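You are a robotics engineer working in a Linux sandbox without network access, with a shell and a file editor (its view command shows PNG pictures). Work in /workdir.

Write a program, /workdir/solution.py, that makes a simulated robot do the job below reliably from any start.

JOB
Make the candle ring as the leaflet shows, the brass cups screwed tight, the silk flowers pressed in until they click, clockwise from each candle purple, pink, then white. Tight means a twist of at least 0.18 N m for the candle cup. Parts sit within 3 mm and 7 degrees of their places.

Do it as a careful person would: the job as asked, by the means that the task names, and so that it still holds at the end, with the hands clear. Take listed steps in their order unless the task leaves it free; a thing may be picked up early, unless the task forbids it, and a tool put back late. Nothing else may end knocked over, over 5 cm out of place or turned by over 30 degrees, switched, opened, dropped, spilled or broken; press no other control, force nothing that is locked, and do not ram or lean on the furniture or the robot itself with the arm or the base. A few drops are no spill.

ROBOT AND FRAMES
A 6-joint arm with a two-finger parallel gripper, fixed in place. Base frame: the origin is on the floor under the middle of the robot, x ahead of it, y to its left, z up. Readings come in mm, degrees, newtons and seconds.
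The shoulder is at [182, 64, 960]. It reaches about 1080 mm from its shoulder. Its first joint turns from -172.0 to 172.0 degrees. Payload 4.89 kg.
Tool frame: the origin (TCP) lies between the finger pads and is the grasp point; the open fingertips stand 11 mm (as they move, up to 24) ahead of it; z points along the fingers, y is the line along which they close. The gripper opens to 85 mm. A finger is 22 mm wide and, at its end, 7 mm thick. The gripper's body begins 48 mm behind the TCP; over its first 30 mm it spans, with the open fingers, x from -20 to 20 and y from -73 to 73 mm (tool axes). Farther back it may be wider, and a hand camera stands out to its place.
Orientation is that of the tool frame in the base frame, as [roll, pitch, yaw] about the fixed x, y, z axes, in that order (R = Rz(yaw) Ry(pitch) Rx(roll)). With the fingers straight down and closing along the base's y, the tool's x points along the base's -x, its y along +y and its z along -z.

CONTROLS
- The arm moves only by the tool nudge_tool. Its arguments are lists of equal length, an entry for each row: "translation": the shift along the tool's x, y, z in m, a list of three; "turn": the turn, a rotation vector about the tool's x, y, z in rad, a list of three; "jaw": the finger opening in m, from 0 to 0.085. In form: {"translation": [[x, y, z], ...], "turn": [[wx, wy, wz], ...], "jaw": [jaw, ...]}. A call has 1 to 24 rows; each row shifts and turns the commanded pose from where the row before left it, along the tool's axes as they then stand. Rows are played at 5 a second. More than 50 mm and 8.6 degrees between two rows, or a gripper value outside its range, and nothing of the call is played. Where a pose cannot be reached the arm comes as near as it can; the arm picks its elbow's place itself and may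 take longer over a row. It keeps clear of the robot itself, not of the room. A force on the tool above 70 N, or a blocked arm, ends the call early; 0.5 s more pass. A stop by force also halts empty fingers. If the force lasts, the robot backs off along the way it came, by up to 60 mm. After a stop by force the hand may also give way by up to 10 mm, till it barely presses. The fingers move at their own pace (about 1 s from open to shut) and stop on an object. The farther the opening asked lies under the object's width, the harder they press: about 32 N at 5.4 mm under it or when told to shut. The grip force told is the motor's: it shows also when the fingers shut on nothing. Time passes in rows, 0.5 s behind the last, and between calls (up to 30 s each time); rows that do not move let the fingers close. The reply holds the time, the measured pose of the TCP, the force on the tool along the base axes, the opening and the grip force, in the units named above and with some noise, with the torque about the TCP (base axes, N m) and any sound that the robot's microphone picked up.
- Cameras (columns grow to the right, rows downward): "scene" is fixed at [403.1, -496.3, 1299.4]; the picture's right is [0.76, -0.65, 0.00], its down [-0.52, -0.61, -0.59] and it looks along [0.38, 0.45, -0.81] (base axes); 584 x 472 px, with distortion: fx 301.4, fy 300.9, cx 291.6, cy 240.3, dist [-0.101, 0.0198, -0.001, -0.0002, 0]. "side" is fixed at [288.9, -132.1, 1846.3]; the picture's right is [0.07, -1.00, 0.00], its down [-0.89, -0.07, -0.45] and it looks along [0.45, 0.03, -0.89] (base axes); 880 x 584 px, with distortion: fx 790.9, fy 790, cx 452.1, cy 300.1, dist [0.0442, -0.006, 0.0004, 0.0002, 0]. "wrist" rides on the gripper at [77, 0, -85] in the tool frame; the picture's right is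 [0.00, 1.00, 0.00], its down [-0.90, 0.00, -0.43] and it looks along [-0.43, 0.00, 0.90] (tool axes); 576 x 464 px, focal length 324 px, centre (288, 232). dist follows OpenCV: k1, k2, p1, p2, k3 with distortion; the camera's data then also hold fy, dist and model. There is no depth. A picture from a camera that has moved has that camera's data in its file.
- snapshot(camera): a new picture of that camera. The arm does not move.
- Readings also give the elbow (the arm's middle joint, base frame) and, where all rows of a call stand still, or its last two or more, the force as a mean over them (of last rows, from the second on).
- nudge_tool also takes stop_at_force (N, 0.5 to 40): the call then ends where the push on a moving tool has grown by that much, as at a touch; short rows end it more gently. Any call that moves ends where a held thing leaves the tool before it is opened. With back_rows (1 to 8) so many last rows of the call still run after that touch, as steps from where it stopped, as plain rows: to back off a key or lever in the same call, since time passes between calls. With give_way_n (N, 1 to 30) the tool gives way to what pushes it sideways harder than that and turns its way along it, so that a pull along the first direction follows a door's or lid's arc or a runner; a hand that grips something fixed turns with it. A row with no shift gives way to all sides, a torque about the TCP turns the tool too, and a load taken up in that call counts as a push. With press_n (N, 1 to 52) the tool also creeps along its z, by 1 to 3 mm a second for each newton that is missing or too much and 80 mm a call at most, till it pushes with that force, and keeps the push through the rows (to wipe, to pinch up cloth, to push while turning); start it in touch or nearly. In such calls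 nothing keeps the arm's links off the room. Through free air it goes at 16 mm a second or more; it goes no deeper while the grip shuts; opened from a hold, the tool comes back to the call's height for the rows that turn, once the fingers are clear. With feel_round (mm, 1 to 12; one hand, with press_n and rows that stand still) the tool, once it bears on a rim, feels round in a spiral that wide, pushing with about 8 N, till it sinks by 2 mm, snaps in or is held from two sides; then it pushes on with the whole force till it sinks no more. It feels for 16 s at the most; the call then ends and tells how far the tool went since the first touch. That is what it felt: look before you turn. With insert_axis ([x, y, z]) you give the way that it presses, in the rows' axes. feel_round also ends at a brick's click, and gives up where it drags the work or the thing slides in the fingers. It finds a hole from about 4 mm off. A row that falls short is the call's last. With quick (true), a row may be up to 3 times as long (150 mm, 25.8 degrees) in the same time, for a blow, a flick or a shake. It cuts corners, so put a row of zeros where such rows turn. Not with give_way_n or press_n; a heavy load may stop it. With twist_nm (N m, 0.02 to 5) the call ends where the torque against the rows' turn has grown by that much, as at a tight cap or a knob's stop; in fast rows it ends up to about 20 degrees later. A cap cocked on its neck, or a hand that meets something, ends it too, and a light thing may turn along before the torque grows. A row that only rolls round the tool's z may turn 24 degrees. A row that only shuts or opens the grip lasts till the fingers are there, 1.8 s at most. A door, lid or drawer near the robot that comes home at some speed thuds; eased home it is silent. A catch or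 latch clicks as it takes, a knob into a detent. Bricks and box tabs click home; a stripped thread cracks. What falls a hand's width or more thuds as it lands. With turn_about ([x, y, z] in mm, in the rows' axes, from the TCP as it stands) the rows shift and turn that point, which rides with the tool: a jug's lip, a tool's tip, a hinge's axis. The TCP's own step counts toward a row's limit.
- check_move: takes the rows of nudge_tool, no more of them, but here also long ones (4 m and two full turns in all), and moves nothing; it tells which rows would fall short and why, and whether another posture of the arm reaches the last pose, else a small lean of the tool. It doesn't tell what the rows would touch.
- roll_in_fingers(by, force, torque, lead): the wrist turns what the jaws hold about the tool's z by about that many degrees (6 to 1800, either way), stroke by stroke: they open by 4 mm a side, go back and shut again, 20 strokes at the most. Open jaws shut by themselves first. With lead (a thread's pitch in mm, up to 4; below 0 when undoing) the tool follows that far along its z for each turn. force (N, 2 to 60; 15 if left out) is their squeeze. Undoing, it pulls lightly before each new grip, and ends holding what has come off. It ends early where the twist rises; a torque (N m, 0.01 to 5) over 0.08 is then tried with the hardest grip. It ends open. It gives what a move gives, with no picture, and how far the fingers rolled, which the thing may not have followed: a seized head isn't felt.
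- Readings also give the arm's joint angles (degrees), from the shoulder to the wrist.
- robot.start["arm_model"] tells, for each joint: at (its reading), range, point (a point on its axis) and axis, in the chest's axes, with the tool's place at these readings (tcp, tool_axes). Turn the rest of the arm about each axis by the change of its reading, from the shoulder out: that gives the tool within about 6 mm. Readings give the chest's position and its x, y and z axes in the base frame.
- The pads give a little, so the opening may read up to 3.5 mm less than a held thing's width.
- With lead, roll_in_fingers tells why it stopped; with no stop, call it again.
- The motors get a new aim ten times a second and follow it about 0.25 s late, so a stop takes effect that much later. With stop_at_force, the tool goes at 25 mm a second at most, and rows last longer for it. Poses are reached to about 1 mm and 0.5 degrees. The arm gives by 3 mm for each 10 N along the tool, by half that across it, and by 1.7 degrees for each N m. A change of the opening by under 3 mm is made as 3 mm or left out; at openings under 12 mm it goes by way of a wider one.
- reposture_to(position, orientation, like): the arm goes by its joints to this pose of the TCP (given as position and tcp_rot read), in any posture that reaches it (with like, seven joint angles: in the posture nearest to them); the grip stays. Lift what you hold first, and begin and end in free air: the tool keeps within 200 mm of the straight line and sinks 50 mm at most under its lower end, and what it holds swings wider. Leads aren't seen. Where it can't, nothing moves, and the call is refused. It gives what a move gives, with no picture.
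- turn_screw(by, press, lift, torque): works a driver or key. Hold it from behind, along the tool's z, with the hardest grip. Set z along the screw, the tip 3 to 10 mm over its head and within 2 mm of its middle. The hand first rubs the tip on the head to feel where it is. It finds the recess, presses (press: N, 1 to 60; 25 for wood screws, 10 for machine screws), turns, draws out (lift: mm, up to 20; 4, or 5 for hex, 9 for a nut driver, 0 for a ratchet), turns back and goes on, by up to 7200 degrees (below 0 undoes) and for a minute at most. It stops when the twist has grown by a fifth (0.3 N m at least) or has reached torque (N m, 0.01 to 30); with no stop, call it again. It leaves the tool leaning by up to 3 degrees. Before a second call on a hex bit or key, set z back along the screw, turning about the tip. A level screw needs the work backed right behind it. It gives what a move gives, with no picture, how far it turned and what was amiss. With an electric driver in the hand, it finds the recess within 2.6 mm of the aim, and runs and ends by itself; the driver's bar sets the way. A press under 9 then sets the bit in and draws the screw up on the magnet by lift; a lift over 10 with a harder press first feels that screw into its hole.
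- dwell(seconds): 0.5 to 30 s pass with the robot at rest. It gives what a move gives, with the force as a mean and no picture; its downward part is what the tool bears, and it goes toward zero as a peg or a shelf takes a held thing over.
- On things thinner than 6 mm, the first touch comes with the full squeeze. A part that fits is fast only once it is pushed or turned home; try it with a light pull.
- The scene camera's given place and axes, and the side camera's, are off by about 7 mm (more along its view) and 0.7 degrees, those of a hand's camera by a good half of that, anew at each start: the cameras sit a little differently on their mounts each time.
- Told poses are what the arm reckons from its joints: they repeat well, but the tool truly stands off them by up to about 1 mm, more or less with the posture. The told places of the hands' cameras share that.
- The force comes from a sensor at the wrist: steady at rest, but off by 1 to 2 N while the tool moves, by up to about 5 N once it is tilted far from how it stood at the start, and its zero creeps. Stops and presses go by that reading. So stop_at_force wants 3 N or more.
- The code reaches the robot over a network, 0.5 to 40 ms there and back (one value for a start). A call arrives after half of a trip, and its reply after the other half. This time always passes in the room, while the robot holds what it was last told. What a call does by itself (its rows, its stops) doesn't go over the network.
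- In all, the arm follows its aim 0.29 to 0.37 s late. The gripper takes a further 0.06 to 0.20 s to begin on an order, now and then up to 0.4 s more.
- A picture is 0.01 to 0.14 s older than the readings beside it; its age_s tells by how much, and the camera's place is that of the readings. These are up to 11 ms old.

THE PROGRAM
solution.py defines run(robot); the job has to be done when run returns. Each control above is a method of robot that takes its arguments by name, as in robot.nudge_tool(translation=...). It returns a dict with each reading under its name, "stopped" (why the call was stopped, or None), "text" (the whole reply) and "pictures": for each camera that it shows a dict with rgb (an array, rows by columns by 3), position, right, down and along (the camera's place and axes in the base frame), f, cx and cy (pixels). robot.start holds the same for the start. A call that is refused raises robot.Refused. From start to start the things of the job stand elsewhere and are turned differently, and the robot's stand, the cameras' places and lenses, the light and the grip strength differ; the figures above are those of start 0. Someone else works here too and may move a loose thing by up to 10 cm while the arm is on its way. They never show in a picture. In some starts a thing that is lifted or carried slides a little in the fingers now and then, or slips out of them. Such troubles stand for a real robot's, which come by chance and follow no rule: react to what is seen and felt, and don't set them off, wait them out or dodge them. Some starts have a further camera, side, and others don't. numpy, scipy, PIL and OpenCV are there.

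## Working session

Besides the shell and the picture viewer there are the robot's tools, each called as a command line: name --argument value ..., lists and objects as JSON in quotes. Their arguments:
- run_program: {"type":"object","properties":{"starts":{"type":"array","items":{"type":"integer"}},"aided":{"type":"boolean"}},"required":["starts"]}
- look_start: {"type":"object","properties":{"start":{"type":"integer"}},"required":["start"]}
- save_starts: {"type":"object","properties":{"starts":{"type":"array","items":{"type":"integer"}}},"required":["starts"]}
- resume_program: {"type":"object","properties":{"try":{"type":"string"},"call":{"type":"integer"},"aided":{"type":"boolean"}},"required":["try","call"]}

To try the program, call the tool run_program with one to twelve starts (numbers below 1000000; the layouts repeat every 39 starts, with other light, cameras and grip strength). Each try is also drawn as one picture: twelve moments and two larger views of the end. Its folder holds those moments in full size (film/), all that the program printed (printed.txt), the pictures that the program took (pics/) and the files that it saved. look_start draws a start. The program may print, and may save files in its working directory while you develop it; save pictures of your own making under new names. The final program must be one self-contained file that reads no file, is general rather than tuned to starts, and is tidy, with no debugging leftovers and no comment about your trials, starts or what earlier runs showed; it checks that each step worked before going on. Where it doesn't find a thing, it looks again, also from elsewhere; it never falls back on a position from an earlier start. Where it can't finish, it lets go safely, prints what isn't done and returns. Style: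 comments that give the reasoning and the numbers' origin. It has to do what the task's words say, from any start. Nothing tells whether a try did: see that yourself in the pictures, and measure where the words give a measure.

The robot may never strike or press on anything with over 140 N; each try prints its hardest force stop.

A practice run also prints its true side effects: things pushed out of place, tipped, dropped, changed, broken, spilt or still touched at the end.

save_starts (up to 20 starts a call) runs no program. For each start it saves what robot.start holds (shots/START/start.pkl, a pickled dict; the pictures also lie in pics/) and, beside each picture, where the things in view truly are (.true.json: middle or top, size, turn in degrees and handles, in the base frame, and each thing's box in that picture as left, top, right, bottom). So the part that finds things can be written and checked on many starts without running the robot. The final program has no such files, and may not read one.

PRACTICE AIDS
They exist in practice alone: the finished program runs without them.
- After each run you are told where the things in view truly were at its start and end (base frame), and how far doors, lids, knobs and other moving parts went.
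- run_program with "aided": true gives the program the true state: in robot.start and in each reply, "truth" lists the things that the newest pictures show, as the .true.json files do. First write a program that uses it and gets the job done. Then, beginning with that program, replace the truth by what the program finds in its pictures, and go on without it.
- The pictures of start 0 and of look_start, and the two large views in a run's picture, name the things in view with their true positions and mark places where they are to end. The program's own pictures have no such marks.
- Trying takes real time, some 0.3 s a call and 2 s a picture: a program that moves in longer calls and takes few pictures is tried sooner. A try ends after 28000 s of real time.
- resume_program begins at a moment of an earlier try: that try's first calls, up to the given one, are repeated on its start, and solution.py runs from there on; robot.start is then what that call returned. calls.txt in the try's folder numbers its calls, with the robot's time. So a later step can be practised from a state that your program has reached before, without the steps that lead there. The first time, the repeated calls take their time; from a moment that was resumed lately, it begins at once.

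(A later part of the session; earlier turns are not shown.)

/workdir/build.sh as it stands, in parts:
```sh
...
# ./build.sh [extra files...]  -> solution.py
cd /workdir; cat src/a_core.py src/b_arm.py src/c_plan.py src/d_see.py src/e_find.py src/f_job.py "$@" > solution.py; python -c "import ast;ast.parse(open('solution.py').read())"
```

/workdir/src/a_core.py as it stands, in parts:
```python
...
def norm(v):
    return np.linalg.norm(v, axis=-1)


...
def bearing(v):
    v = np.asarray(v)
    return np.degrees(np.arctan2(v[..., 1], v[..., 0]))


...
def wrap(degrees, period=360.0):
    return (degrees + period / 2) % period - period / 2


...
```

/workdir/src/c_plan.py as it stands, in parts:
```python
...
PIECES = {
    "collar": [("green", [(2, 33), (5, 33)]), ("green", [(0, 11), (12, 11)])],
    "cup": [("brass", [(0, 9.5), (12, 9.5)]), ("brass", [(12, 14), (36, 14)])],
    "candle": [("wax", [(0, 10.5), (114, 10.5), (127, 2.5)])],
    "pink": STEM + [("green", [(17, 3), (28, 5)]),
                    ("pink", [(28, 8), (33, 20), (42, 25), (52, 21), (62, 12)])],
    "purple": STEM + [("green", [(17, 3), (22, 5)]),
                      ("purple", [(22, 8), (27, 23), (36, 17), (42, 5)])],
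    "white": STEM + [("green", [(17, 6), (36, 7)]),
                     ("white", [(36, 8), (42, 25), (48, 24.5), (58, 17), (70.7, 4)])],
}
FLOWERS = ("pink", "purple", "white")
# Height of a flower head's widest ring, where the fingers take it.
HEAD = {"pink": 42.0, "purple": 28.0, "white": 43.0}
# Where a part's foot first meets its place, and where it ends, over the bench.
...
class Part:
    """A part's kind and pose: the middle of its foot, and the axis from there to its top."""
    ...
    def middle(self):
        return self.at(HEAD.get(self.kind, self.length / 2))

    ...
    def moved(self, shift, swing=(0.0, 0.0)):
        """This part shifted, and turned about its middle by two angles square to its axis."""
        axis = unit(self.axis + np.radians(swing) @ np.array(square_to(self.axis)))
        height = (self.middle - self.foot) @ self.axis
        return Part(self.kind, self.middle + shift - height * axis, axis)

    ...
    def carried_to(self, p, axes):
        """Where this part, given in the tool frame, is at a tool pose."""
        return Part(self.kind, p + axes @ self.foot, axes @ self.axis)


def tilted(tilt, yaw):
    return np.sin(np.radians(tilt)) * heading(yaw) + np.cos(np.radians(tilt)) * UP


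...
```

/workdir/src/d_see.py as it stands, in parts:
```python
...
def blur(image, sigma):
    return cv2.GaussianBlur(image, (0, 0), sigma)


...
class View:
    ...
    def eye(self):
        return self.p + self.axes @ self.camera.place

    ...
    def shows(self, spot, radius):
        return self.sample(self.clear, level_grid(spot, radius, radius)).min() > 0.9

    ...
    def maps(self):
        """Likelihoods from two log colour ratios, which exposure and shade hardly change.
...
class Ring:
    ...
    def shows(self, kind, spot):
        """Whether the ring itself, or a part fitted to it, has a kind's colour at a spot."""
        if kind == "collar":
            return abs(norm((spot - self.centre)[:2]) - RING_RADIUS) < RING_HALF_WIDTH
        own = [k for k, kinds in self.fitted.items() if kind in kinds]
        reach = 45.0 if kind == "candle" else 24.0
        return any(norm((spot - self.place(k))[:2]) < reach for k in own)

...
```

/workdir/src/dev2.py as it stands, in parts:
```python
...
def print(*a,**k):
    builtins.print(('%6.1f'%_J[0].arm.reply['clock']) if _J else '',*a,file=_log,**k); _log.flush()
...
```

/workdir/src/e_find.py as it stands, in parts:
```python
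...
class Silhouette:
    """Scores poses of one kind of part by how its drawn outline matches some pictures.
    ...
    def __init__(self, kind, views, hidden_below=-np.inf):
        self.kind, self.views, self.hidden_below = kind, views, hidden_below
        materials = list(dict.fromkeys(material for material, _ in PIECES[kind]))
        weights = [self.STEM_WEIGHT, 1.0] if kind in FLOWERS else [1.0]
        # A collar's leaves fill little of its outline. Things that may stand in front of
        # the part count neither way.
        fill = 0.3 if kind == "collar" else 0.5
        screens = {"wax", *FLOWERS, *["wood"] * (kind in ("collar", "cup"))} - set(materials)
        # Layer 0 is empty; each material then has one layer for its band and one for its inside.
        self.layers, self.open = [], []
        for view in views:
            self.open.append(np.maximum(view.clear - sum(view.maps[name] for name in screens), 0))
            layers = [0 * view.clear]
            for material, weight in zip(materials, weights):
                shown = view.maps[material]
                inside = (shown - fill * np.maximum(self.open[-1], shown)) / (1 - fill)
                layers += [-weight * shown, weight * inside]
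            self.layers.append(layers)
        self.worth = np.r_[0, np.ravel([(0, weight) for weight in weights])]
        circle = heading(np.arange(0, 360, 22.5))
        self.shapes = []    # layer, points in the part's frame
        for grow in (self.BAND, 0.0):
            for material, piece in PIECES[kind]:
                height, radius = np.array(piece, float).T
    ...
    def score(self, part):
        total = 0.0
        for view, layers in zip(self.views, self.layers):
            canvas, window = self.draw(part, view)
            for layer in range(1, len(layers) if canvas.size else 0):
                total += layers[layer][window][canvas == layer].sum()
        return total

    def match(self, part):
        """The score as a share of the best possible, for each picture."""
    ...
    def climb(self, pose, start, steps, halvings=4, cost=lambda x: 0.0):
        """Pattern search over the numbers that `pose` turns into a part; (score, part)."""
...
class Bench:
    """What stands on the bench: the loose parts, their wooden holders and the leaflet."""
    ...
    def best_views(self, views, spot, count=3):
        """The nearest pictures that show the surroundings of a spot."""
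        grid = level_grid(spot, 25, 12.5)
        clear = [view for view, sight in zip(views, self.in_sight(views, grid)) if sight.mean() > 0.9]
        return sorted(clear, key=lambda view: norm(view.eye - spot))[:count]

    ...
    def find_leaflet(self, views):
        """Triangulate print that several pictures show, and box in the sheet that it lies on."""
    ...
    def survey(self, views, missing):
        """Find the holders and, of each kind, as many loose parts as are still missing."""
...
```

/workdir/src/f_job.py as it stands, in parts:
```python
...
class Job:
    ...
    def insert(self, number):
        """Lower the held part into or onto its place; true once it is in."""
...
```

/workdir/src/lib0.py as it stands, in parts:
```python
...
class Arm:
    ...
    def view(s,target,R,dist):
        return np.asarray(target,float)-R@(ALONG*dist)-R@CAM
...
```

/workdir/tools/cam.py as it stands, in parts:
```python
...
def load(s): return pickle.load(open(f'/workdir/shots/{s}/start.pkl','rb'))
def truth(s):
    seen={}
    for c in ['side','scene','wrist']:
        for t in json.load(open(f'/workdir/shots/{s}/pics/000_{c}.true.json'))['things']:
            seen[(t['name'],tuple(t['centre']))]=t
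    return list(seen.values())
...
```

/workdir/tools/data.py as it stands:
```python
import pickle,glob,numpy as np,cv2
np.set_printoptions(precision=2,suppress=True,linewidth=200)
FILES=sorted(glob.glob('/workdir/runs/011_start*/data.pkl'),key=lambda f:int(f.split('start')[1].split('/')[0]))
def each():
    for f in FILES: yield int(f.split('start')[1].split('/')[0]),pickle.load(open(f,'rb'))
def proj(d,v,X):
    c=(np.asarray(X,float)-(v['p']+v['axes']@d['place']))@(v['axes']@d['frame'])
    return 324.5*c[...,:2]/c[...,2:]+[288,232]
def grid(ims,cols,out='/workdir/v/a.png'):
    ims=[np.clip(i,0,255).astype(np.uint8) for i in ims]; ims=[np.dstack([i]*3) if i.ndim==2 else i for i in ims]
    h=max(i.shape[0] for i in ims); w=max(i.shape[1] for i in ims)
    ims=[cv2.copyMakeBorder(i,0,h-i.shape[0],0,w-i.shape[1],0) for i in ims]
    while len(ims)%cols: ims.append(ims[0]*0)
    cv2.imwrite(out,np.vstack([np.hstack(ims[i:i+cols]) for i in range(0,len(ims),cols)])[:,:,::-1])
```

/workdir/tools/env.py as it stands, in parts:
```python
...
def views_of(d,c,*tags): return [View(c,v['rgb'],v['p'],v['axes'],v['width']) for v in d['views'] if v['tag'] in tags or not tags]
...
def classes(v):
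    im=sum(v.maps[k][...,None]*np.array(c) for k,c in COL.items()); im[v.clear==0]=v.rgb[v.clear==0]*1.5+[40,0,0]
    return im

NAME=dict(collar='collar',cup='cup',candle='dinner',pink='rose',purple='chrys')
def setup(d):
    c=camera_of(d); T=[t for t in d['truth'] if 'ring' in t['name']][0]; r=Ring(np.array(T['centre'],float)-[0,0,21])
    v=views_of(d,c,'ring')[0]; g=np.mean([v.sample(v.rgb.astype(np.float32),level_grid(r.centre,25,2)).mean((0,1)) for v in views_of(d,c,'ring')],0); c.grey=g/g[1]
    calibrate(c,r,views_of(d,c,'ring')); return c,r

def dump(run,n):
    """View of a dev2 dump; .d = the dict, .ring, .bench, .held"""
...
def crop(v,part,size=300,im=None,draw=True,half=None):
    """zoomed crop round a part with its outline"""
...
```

View /workdir/v/a.png

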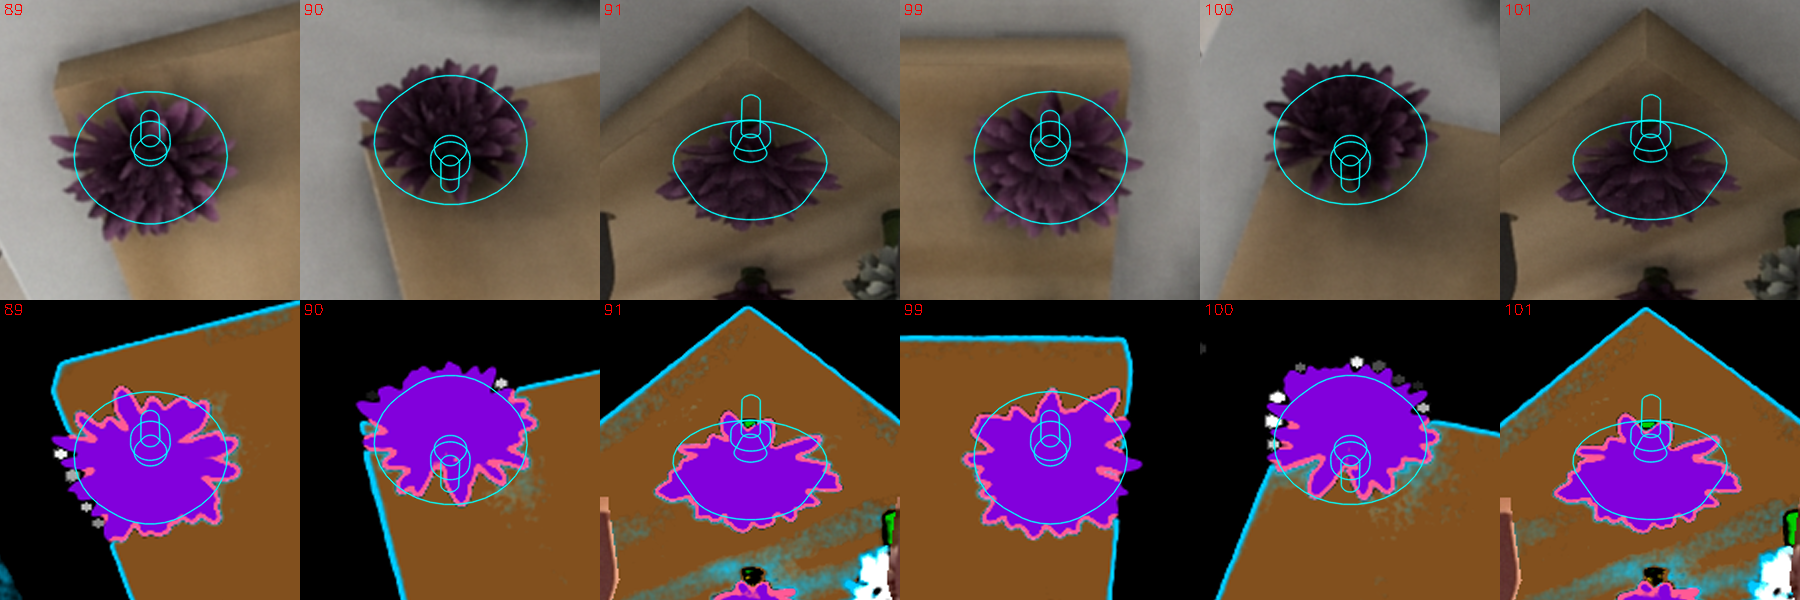

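```bash
cd /workdir; cat tools/cam.py | head -30; ls shots/0/pics; python - <<'EOF'
import sys; sys.path.insert(0,'tools')
from cam import *
for t in truth(0): print(t)
EOF
```

```text
import numpy as np, cv2, pickle, json
def load(s): return pickle.load(open(f'/workdir/shots/{s}/start.pkl','rb'))
def truth(s):
    seen={}
    for c in ['side','scene','wrist']:
        for t in json.load(open(f'/workdir/shots/{s}/pics/000_{c}.true.json'))['things']:
            seen[(t['name'],tuple(t['centre']))]=t
    return list(seen.values())
def project(p,X):
    X=np.asarray(X,float)
    d=X-np.asarray(p['position'],float)
    z=d@np.asarray(p['along']); x=d@np.asarray(p['right'])/z; y=d@np.asarray(p['down'])/z
    if p.get('dist') is not None:
        k1,k2,p1,p2,k3=p['dist']; r2=x*x+y*y; g=1+k1*r2+k2*r2*r2+k3*r2**3
        x,y=x*g+2*p1*x*y+p2*(r2+2*x*x), y*g+p1*(r2+2*y*y)+2*p2*x*y
    return np.stack([p['f']*x+p['cx'],p.get('fy',p['f'])*y+p['cy']],-1)
def ortho(p,x0,x1,y0,y1,z,res=1.0):
    xs=np.arange(x1,x0,-res); ys=np.arange(y1,y0,-res)
    X=np.stack(np.broadcast_arrays(xs[:,None],ys[None,:],z),-1)
    uv=project(p,X).astype(np.float32)
    return cv2.remap(p['rgb'],uv[...,0],uv[...,1],cv2.INTER_CUBIC)
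000_scene.json
000_scene.png
000_scene.true.json
000_side.json
000_side.png
000_side.true.json
000_wrist.json
000_wrist.png
000_wrist.true.json
{'name': 'moss ring', 'centre': [755.0, -55.0, 761.0], 'size': [324.0, 323.0, 42.0], 'yaw': 87.0, 'tilt': 0, 'foot_top_z': [740.0, 782.0], 'box': [346, 320, 562, 464]}
{'name': 'leaf collar', 'centre': [616.0, 171.0, 746.0], 'size': [76.0, 68.0, 12.0], 'yaw': 169.0, 'tilt': 0, 'foot_top_z': [740.0, 752.0]}
{'name': 'dinner candle', 'centre': [793.0, 340.0, 811.0], 'size': [21.0, 21.0, 127.0], 'yaw': -90.0, 'tilt': 0, 'foot_top_z': [748.0, 875.0]}
{'name': 'leaf collar', 'centre': [884.0, 347.0, 746.0], 'size': [76.0, 68.0, 12.0], 'yaw': -77.0, 'tilt': 0, 'foot_top_z': [740.0, 752.0]}
{'name': 'dinner candle', 'centre': [793.0, 260.0, 811.0], 'size': [21.0, 21.0, 127.0], 'yaw': -90.0, 'tilt': 0, 'foot_top_z': [748.0, 875.0]}
{'name': 'leaf collar', 'centre': [652.0, 323.0, 746.0], 'size': [76.0, 68.0, 12.0], 'yaw': 60.0, 'tilt': 0, 'foot_top_z': [740.0, 752.0]}
{'name': 'dinner candle', 'centre': [793.0, 180.0, 811.0], 'size': [21.0, 21.0, 127.0], 'yaw': -90.0, 'tilt': 0, 'foot_top_z': [748.0, 875.0]}
{'name': 'candle cup', 'centre': [990.0, 226.0, 754.0], 'size': [28.0, 28.0, 36.0], 'yaw': -76.0, 'tilt': 90, 'foot_top_z': [740.0, 768.0]}
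{'name': 'candle cup', 'centre': [963.0, 295.0, 754.0], 'size': [28.0, 28.0, 36.0], 'yaw': -157.0, 'tilt': 90, 'foot_top_z': [740.0, 768.0]}
{'name': 'candle cup', 'centre': [707.0, 212.0, 754.0], 'size': [28.0, 28.0, 36.0], 'yaw': 4.0, 'tilt': 90, 'foot_top_z': [740.0, 768.0]}
{'name': 'silk chrysanthemum', 'centre': [622.0, -272.0, 767.0], 'size': [53.0, 53.0, 42.0], 'yaw': -90.0, 'tilt': 0, 'foot_top_z': [746.0, 788.0], 'box': [297, 333, 337, 364]}
{'name': 'silk chrysanthemum', 'centre': [704.0, -354.0, 767.0], 'size': [53.0, 53.0, 42.0], 'yaw': -90.0, 'tilt': 0, 'foot_top_z': [746.0, 788.0], 'box': [238, 378, 275, 405]}
{'name': 'silk chrysanthemum', 'centre': [786.0, -436.0, 767.0], 'size': [53.0, 53.0, 42.0], 'yaw': -90.0, 'tilt': 0, 'foot_top_z': [746.0, 788.0], 'box': [188, 415, 222, 442]}
{'name': 'silk rose', 'centre': [585.0, -402.0, 771.0], 'size': [52.0, 54.0, 62.0], 'yaw': -72.0, 'tilt': 0, 'foot_top_z': [740.0, 802.0], 'box': [194, 306, 235, 347]}
{'name': 'silk rose', 'centre': [773.0, -541.0, 771.0], 'size': [52.0, 54.0, 62.0], 'yaw': -58.0, 'tilt': 0, 'foot_top_z': [740.0, 802.0], 'box': [117, 400, 150, 444]}
{'name': 'silk rose', 'centre': [914.0, -323.0, 771.0], 'size': [52.0, 54.0, 62.0], 'yaw': 151.0, 'tilt': 0, 'foot_top_z': [740.0, 802.0]}
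```

```bash
cd /workdir; cat > tools/tune.py <<'EOF'
exec(open('/workdir/tools/env.py').read())
def tune(kind,piece,cases,freeh=True,hidden=True,rounds=(2,1,0.5),pose_free=(0,1)):
    """cases: list of [views, part, floor]. Coordinate descent on outline & positions."""
    mat,pts=PIECES[kind][piece]; pts=np.array(pts,float)
    models=[Silhouette(kind,c[0],c[2]) for c in cases]
    def total(pts):
        PIECES[kind][piece]=(mat,[tuple(p) for p in pts]); m=Silhouette(kind,[])
        for mo in models: mo.shapes,mo.points,mo.cuts=m.shapes,m.points,m.cuts
        return sum(mo.score(c[1]) for mo,c in zip(models,cases))
    for step in rounds:
        for it in range(8):
            best=total(pts); b0=best
            for i in range(len(pts)):
                for j in (0,1):
                    for s in (step,-step):
                        t=pts.copy(); t[i,j]+=s
                        if np.all(np.diff(t[:,0])>=1) and t[:,1].min()>0.5:
                            sc=total(t)
                            if sc>best: best,pts=sc,t; break
            total(pts)
            for mo,c in zip(models,cases):
                part=c[1]
                if len(c)>3: c[1]=mo.climb(lambda x:part.moved(x[:3],x[3:]),np.zeros(5),(1,1,1,2,2),2)[1]
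                else: c[1]=mo.climb(lambda x:part.moved([*x,0]),(0,0),(1,1),2)[1]
            if best==b0: break
    total(pts)
    print(kind,pts.tolist()); 
    for mo,c in zip(models,cases): print('  ',c[1].foot,mo.match(c[1]))
    return pts
EOF
cat > /tmp/a.py <<'EOF'
exec(open('/workdir/tools/tune.py').read())
R='012_start0'
D=lambda *n:[dump(R,k) for k in n]
PIECES['purple'][-1]=('purple',[(22,8),(27,18),(33,24),(38,19),(42,8)])
cases=[[D(89,90,91,99,100,101,109,110,111),Part('purple',[622.6,-273.3,745.9]),759.9],[D(89,90,91,99,100),Part('purple',[705,-355.3,745.9]),759.9]]
tune('purple',-1,cases)
ims=[crop(v,cases[0][1]) for v in cases[0][0][:6]]
cases=[[D(74,75,76),Part('pink',[585.2,-402.3,739.9]),739.9],[D(79,80,81),Part('pink',[773.2,-541.3,739.9]),739.9],[D(84,85,86),Part('pink',[914.7,-323.3,739.9]),739.9]]
tune('pink',-1,cases)
ims+=[crop(v,c[1]) for c in cases for v in c[0]]
for n in (77,82,87):
    v=dump(R,n); ims.append(crop(v,v.held.carried_to(v.p,v.axes)))
grid(ims,6)
EOF
python /tmp/a.py
```

```text
purple [[17.5, 10.5], [27.0, 18.0], [33.5, 24.0], [36.0, 17.0], [43.0, 9.0]]
   [ 622.1 -273.8  745.9] [0.79 0.75 0.82 0.78 0.76 0.8  0.78 0.75 0.8 ]
   [ 704.  -354.8  745.9] [0.84 0.83 0.44 0.81 0.5 ]
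pink [[28.0, 8.0], [35.0, 20.0], [44.0, 26.0], [52.5, 20.5], [60.5, 9.5]]
   [ 585.7 -401.3  739.9] [0.84 0.83 0.81]
   [ 773.2 -541.3  739.9] [0.79 0.7  0.68]
   [ 914.7 -323.8  739.9] [0.79 0.75 0.7 ]
```

View /workdir/v/a.png

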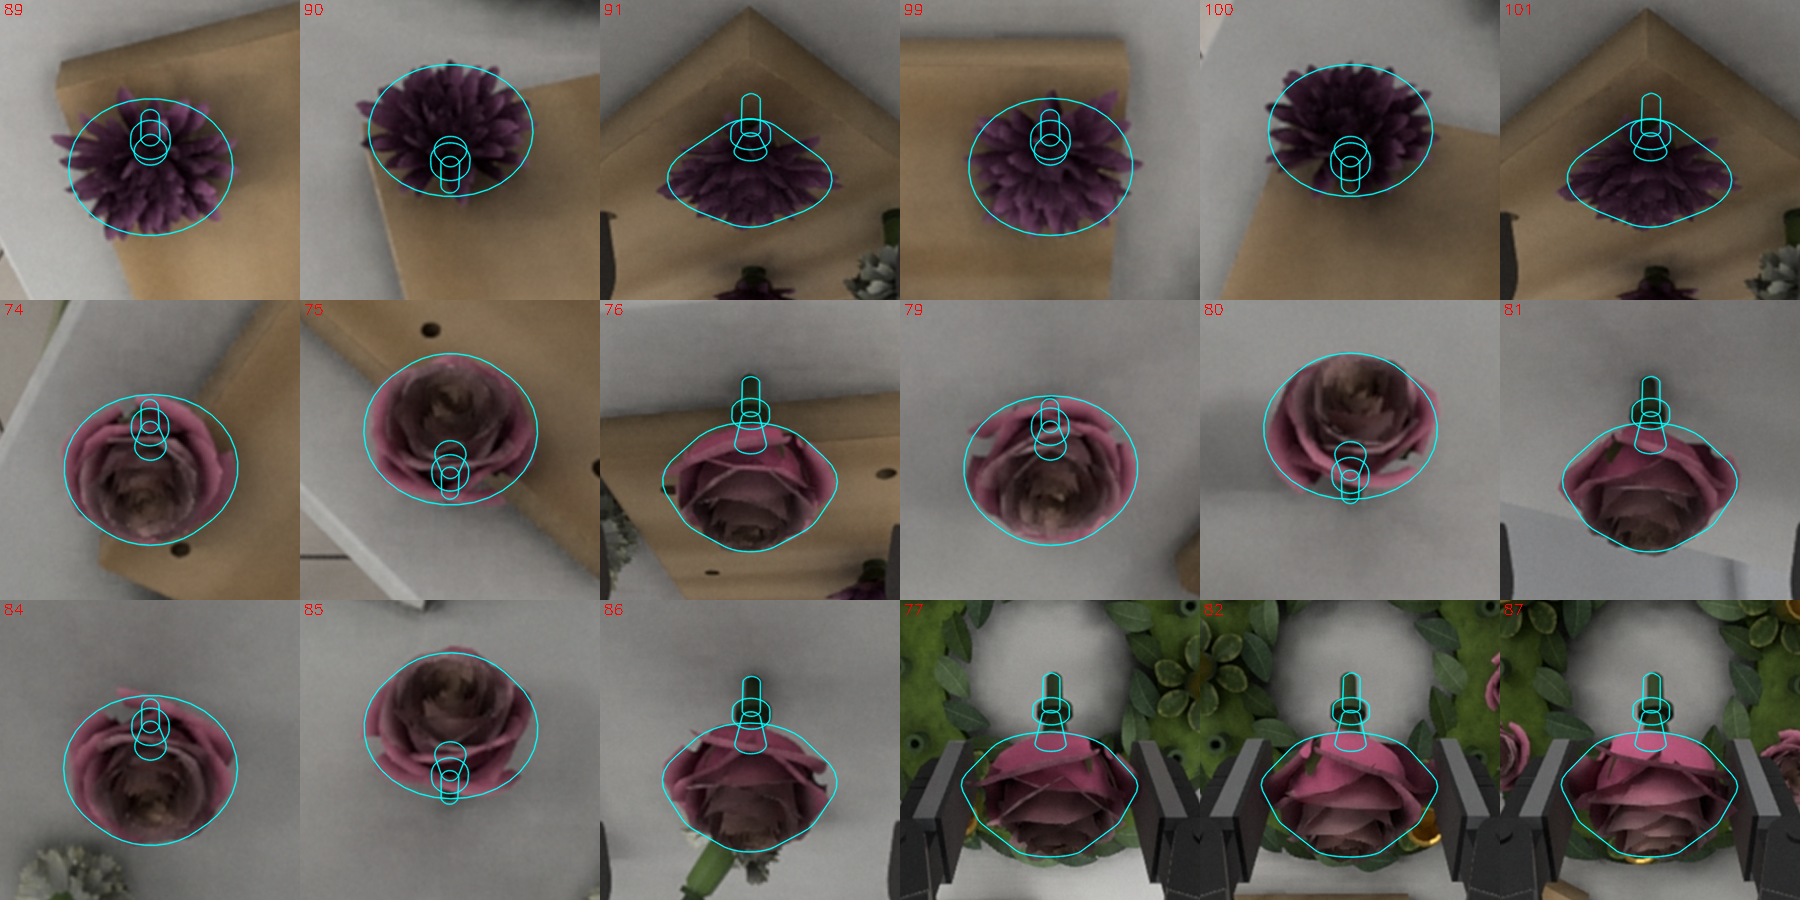

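```bash
cd /workdir; python - <<'EOF'
import re
s=open('src/c_plan.py').read()
s=s.replace('[(28, 8), (33, 20), (42, 25), (52, 21), (62, 12)]','[(28, 8), (35, 20), (44, 25.5), (52, 21), (61, 10)]')
s=s.replace('[(22, 8), (27, 23), (36, 17), (42, 5)]','[(20, 10), (27, 18), (33, 24), (37, 17), (42, 9)]')
s=s.replace('"purple": 28.0','"purple": 29.0')
open('src/c_plan.py','w').write(s)
EOF
cat > /tmp/a.py <<'EOF'
exec(open('/workdir/tools/tune.py').read())
R='012_start0'
W=[Part('white',[704,-273.3,745.9]),Part('white',[657.9,-513.7,791.7],-tilted(46.6,-74)),Part('white',[880.1,-414.6,795.4],-tilted(36.7,-158))]
ims=[]
for w in W:
    c=[]
    for n in list(range(74,102)):
        v=dump(R,n)
        if v.held is None and v.shows(w.middle,25): c.append((norm(v.eye-w.middle),n,v))
    c.sort(key=lambda t:t[0]); print([(round(a),b) for a,b,_ in c])
    vs=[x[2] for x in c]; vs=vs[:5]+vs[-2:]
    ims+=[crop(v,w,250) for v in vs]+[crop(v,w,250,im=classes(v),draw=False) for v in vs]
grid(ims,7)
EOF
python /tmp/a.py
```

```text
[(192, 100), (193, 89), (218, 90), (244, 99), (447, 93), (496, 94), (500, 92)]
[(236, 75), (283, 74), (455, 92), (500, 93)]
[(243, 86), (266, 84), (352, 79), (466, 76), (496, 98), (585, 92), (592, 93), (674, 94)]
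```

View /workdir/v/a.png

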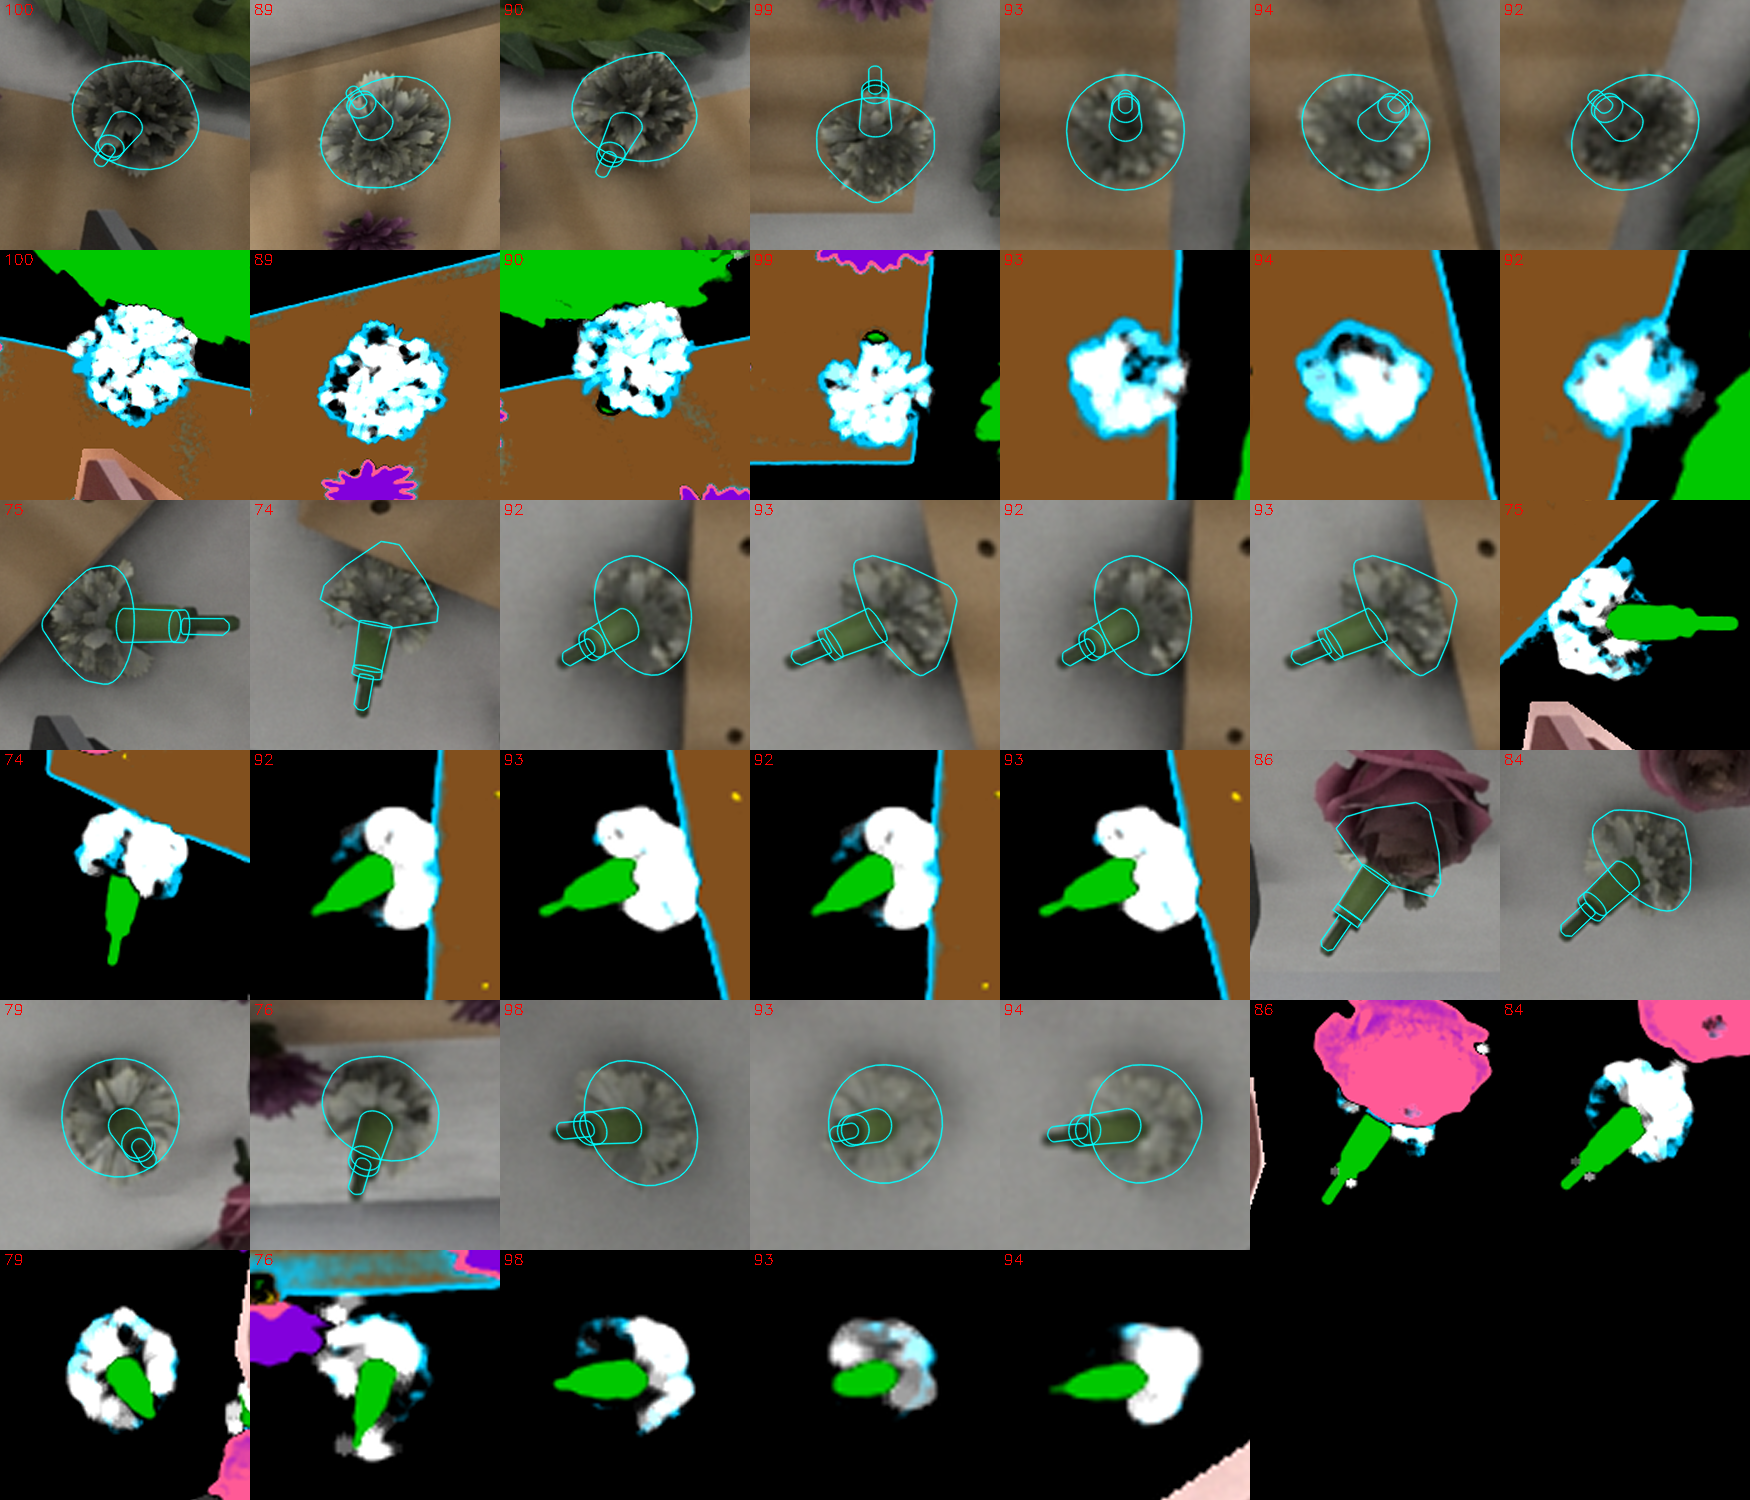

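```bash
cd /workdir; cat /tmp/t.py; cat > /tmp/b.py <<'EOF'
import sys; sys.path.insert(0,'/workdir/tools')
from cam import *
import collections
S=collections.defaultdict(list)
for s in range(39):
    T=truth(s); r=[t for t in T if 'ring' in t['name']][0]['centre']
    sh=np.array(load(s)['arm_model']['point'])[0]+load(s)['chest position']
    for t in T:
        c=np.array(t['centre']); S[t['name']].append([c[0]-r[0],c[1]-r[1],np.hypot(*(c-sh)[:2])])
for k,v in S.items():
    v=np.array(v); print(k,len(v),v.min(0).round(),v.max(0).round())
EOF
python /tmp/b.py
```

```text
exec(open('/workdir/tools/env.py').read())
import time
for s,d in each():
    c,r=setup(d); b=Bench(r); V=views_of(d,c,'near')+views_of(d,c,'far')[1:3]
    t0=time.time(); sh=b.find_leaflet(V); L=b.leaflet; t1=time.time()
    print(s,'leaflet',len(sh),'n',L[0,:3],'w',(L[1,3]+L[2,3]).round(),'top',L[3,3].round(),'mid',(sh.mean(0)-r.centre).round(),round(t1-t0,1))
    b.survey(V,dict.fromkeys(PIECES,3)); print('   t',round(time.time()-t1,1),'holders',[(round(h[1]),(2*h[2]).round().tolist()) for h in b.holders])
    for k,f in b.found.items():
        T=[t for t in d['truth'] if NAME.get(k,'zz') in t['name']]; out=[]
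        for m,p in sorted(f,key=lambda x:-x[0]):
            e=''
            if T:
                t=min(T,key=lambda t:norm(np.array(t['centre'][:2])-p.middle[:2])); e='%.0f'%norm(np.array(t['centre'][:2])-p.middle[:2])
                if k=='cup' and p.tilt==90: e+='/%.0f'%wrap(bearing(-p.axis)-t['yaw'])
            out.append('%.2f t%.0f e%s'%(m,p.tilt,e))
        print('     ',k,' | '.join(out))
    if s>=11: break
moss ring 39 [  0.   0. 529.] [  0.   0. 744.]
leaf collar 117 [-160.  185.  421.] [244. 541. 977.]
dinner candle 117 [-16. 211. 579.] [152. 428. 898.]
candle cup 117 [-197.  197.  493.] [ 243.  547. 1012.]
silk chrysanthemum 117 [-175. -521.  452.] [ 246. -205. 1021.]
silk rose 117 [-212. -535.  483.] [ 255. -205. 1058.]
```

```bash
cd /workdir; python - <<'EOF'
s=open('src/e_find.py').read()
s=s.replace('''        screens = {"wax", *FLOWERS, *["wood"] * (kind in ("collar", "cup"))} - set(materials)
''','''        screens = {"wax", *FLOWERS, *["wood"] * (kind in ("collar", "cup"))} - set(materials)
        if kind in ("white", "candle"):
            screens -= {"white", "wax"}    # the two are too alike to screen each other
''')
s=s.replace('''            self.open.append(np.maximum(view.clear - sum(view.maps[name] for name in screens), 0))
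''','''            unscreened = view.clear - sum(view.maps[name] for name in screens)
            self.open.append(np.max([unscreened] + [view.maps[name] for name in materials], 0))
''')
s=s.replace("inside = (shown - fill * np.maximum(self.open[-1], shown)) / (1 - fill)","inside = (shown - fill * self.open[-1]) / (1 - fill)")
open('src/e_find.py','w').write(s)
s=open('src/c_plan.py').read()
s=s.replace('''STEM + [("green", [(17, 6), (36, 7)]),
                     ("white", [(36, 8), (42, 25), (48, 24.5), (58, 17), (70.7, 4)])]''','''STEM + [("green", [(17, 6), (28, 7.5), (37, 7.5)]),
                     ("white", [(37, 9), (42, 24), (48, 24), (58, 17), (70.7, 4)])]''')
open('src/c_plan.py','w').write(s)
EOF
cat > /tmp/t.py <<'EOF'
exec(open('/workdir/tools/env.py').read())
import time
ims=[]; KINDS=sys.argv[1].split(',')
for s,d in each():
    c,r=setup(d); b=Bench(r); V=views_of(d,c,'near')+views_of(d,c,'far')[1:3]
    b.find_leaflet(V); t1=time.time()
    b.survey(V,dict.fromkeys(PIECES,3)); print(s,'t',round(time.time()-t1,1),'holders',[(round(h[1]),(2*h[2]).round().tolist()) for h in b.holders])
    for k,f in b.found.items():
        if k not in KINDS: continue
        T=[t for t in d['truth'] if NAME.get(k,'zz') in t['name']]; out=[]; row=[]
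        for m,p in sorted(f,key=lambda x:-x[0]):
            e='%d,%d'%tuple((p.middle-r.centre)[:2])
            if T:
                t=min(T,key=lambda t:norm(np.array(t['centre'][:2])-p.middle[:2])); err=norm(np.array(t['centre'][:2])-p.middle[:2]); e='%.0f'%err if err<20 else '('+e+')'
                if k=='cup' and p.tilt==90: e+='/%.0f'%wrap(bearing(-p.axis)-t['yaw'])
            out.append('%.2f%s t%.0f e%s'%(m,'' if p in b.parts else '?',p.tilt,e))
            if k==KINDS[0]:
                v=b.best_views(V,p.middle)
                if v:
                    v[0].n='%d %.2f%s'%(s,m,'' if p in b.parts else '?'); row.append(crop(v[0],p,130)); 
        print('     ',k,' | '.join(out))
        if k==KINDS[0]: ims+=(row+[np.zeros((130,130,3))]*7)[:7]
grid(ims,14)
EOF
python /tmp/t.py white,candle
```

```text
2 t 3.6 holders [(2, [214.0, 215.0]), (90, [222.0, 77.0])]
      candle 0.62 t0 e2 | 0.60 t0 e2 | 0.55 t0 e1 | 0.06? t0 e(-138,-380) | -0.00? t0 e(-133,-387) | -0.18? t0 e(-215,-445) | -0.37? t90 e(114,370)
      white 0.36 t0 e-132,-385 | 0.36? t0 e-132,-386 | 0.22 t0 e-50,-219 | 0.22? t0 e-50,-219 | 0.09? t0 e32,-300 | 0.09? t0 e31,-299
7 t 3.5 holders [(88, [214.0, 215.0]), (90, [224.0, 77.0])]
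      candle 0.61 t0 e2 | 0.59 t0 e2 | 0.59 t0 e3 | 0.14? t0 e(-157,-375) | 0.08? t0 e(-151,-385) | -0.26? t90 e(105,379) | -0.30? t90 e(113,279)
      white 0.63 t140 e-96,-476 | 0.45 t0 e-151,-381 | 0.44? t0 e-150,-380 | 0.44 t50 e18,-308 | 0.44? t50 e19,-307
11 t 4.1 holders [(1, [215.0, 216.0]), (5, [76.0, 227.0])]
      candle 0.58 t0 e2 | 0.58 t0 e1 | 0.54 t0 e3 | -0.23? t90 e(105,384) | -0.24? t90 e(121,284) | -0.36? t0 e(-122,-407) | -0.62? t0 e(-42,-478)
      white 0.55 t125 e-126,-424 | 0.53? t125 e-126,-425 | 0.49 t135 e-34,-488 | 0.46? t145 e-36,-488 | 0.14 t0 e-35,-210 | 0.13? t0 e-34,-209
13 t 3.5 holders [(90, [212.0, 214.0]), (1, [74.0, 223.0])]
      candle 0.63 t0 e1 | 0.62 t0 e5 | 0.59 t0 e0 | -0.11? t0 e(-118,-384) | -0.14? t90 e(58,-274) | -0.18? t90 e(112,386) | -0.21? t90 e(123,291)
      white 0.30 t45 e-118,-384 | 0.29? t50 e-117,-385 | 0.07? t0 e47,-302 | 0.07? t0 e47,-301 | -0.16? t135 e183,-351
19 t 3.6 holders [(88, [214.0, 215.0]), (87, [224.0, 74.0])]
      candle 0.63 t0 e2 | 0.61? t0 e2 | 0.60 t0 e2 | 0.57 t0 e2 | -0.28? t90 e(87,393) | -0.36? t90 e(82,302) | -0.73? t90 e(83,-412)
      white 0.32 t0 e32,-295 | 0.32? t0 e31,-294 | 0.26 t45 e207,212 | 0.24 t140 e104,-425
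23 t 3.7 holders [(2, [215.0, 214.0]), (0, [74.0, 224.0])]
      candle 0.60 t0 e1 | 0.57 t0 e3 | 0.53 t0 e3 | -0.05? t0 e(-56,-243) | -0.23? t90 e(112,283) | -0.31? t90 e(116,388) | -0.69? t90 e(89,-226)
      white 0.31 t140 e120,-206 | 0.11 t0 e41,-322 | 0.10? t0 e40,-324 | 0.07? t0 e-47,-242 | 0.07? t0 e-48,-242
25 t 4.0 holders [(1, [214.0, 216.0]), (9, [77.0, 226.0])]
      candle 0.63 t0 e1 | 0.59 t0 e1 | 0.58 t0 e2 | -0.07? t0 e(-84,-206) | -0.25? t90 e(141,285) | -0.31? t90 e(127,399) | -0.61? t90 e(27,-375)
      white 0.59 t140 e65,-383 | 0.58? t140 e66,-383 | 0.40 t0 e-80,-205 | 0.40? t0 e-80,-205 | 0.05? t65 e193,-202
28 t 4.2 holders [(3, [214.0, 215.0]), (8, [73.0, 226.0])]
      candle 0.66 t0 e3 | 0.60 t0 e3 | 0.59 t0 e3 | 0.14? t0 e9 | -0.15? t90 e(16,-257) | -0.23? t0 e(-4,-280) | -0.65? t0 e(27,-431)
      white 0.55 t145 e24,-440 | 0.52? t155 e24,-442 | 0.47 t150 e132,-251 | 0.20 t50 e208,190 | 0.19? t0 e12,-287 | 0.18? t0 e11,-288
34 t 3.5 holders [(90, [217.0, 214.0]), (90, [224.0, 74.0])]
      candle 0.63 t0 e3 | 0.56 t0 e2 | 0.54 t0 e3 | -0.01? t0 e(-70,-207) | -0.24? t90 e(89,290) | -0.32? t90 e(90,400) | -0.76? t90 e(122,-486)
      white 0.51 t0 e19,-287 | 0.50? t0 e18,-289 | 0.41 t0 e-65,-205 | 0.40? t0 e-65,-206
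37 t 3.7 holders [(7, [215.0, 214.0]), (5, [76.0, 226.0])]
      candle 0.65 t0 e2 | 0.59 t0 e3 | 0.51 t0 e3 | -0.14? t0 e(-79,-243) | -0.28? t0 e(45,398) | -0.30? t90 e(84,343) | -0.76? t0 e(-162,-480)
      white 0.57 t150 e-146,-498 | 0.42 t0 e16,-312 | 0.33? t0 e17,-312 | 0.28 t0 e-72,-240 | 0.28? t0 e-72,-240
```

View /workdir/v/a.png

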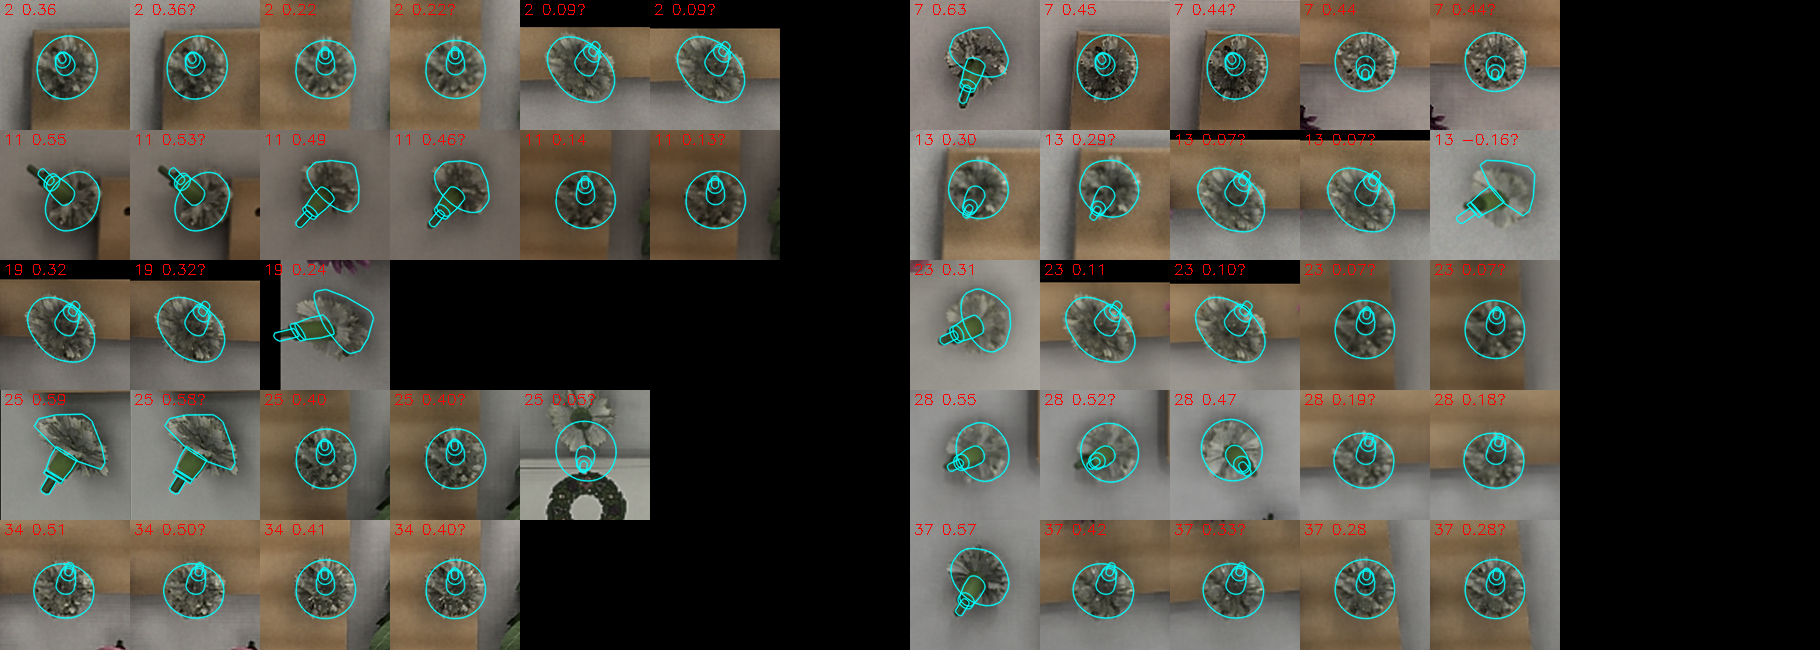

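```bash
cd /workdir; cat > /tmp/c.py <<'EOF'
exec(open('/workdir/tools/env.py').read())
ims=[]
for s,d in each():
    if s not in (2,13,19,23,25,34): continue
    c,r=setup(d); V=views_of(d,c,'near')
    v=min(V,key=lambda v:abs(v.eye[1]-r.centre[1]+440))
    R,G,B=np.moveaxis(np.log(blur(v.rgb/c.grey,1.5)+6),-1,0); red,yel=R-G,(R+G)/2-B
    sl=np.s_[0:300,60:560]
    ims+=[(v.rgb*1.3)[sl],np.dstack([128+red*900,128+yel*600,128-yel*600])[sl].clip(0,255),classes(v)[sl]]
grid(ims,3)
EOF
python /tmp/c.py
```

```text
(no output)
```

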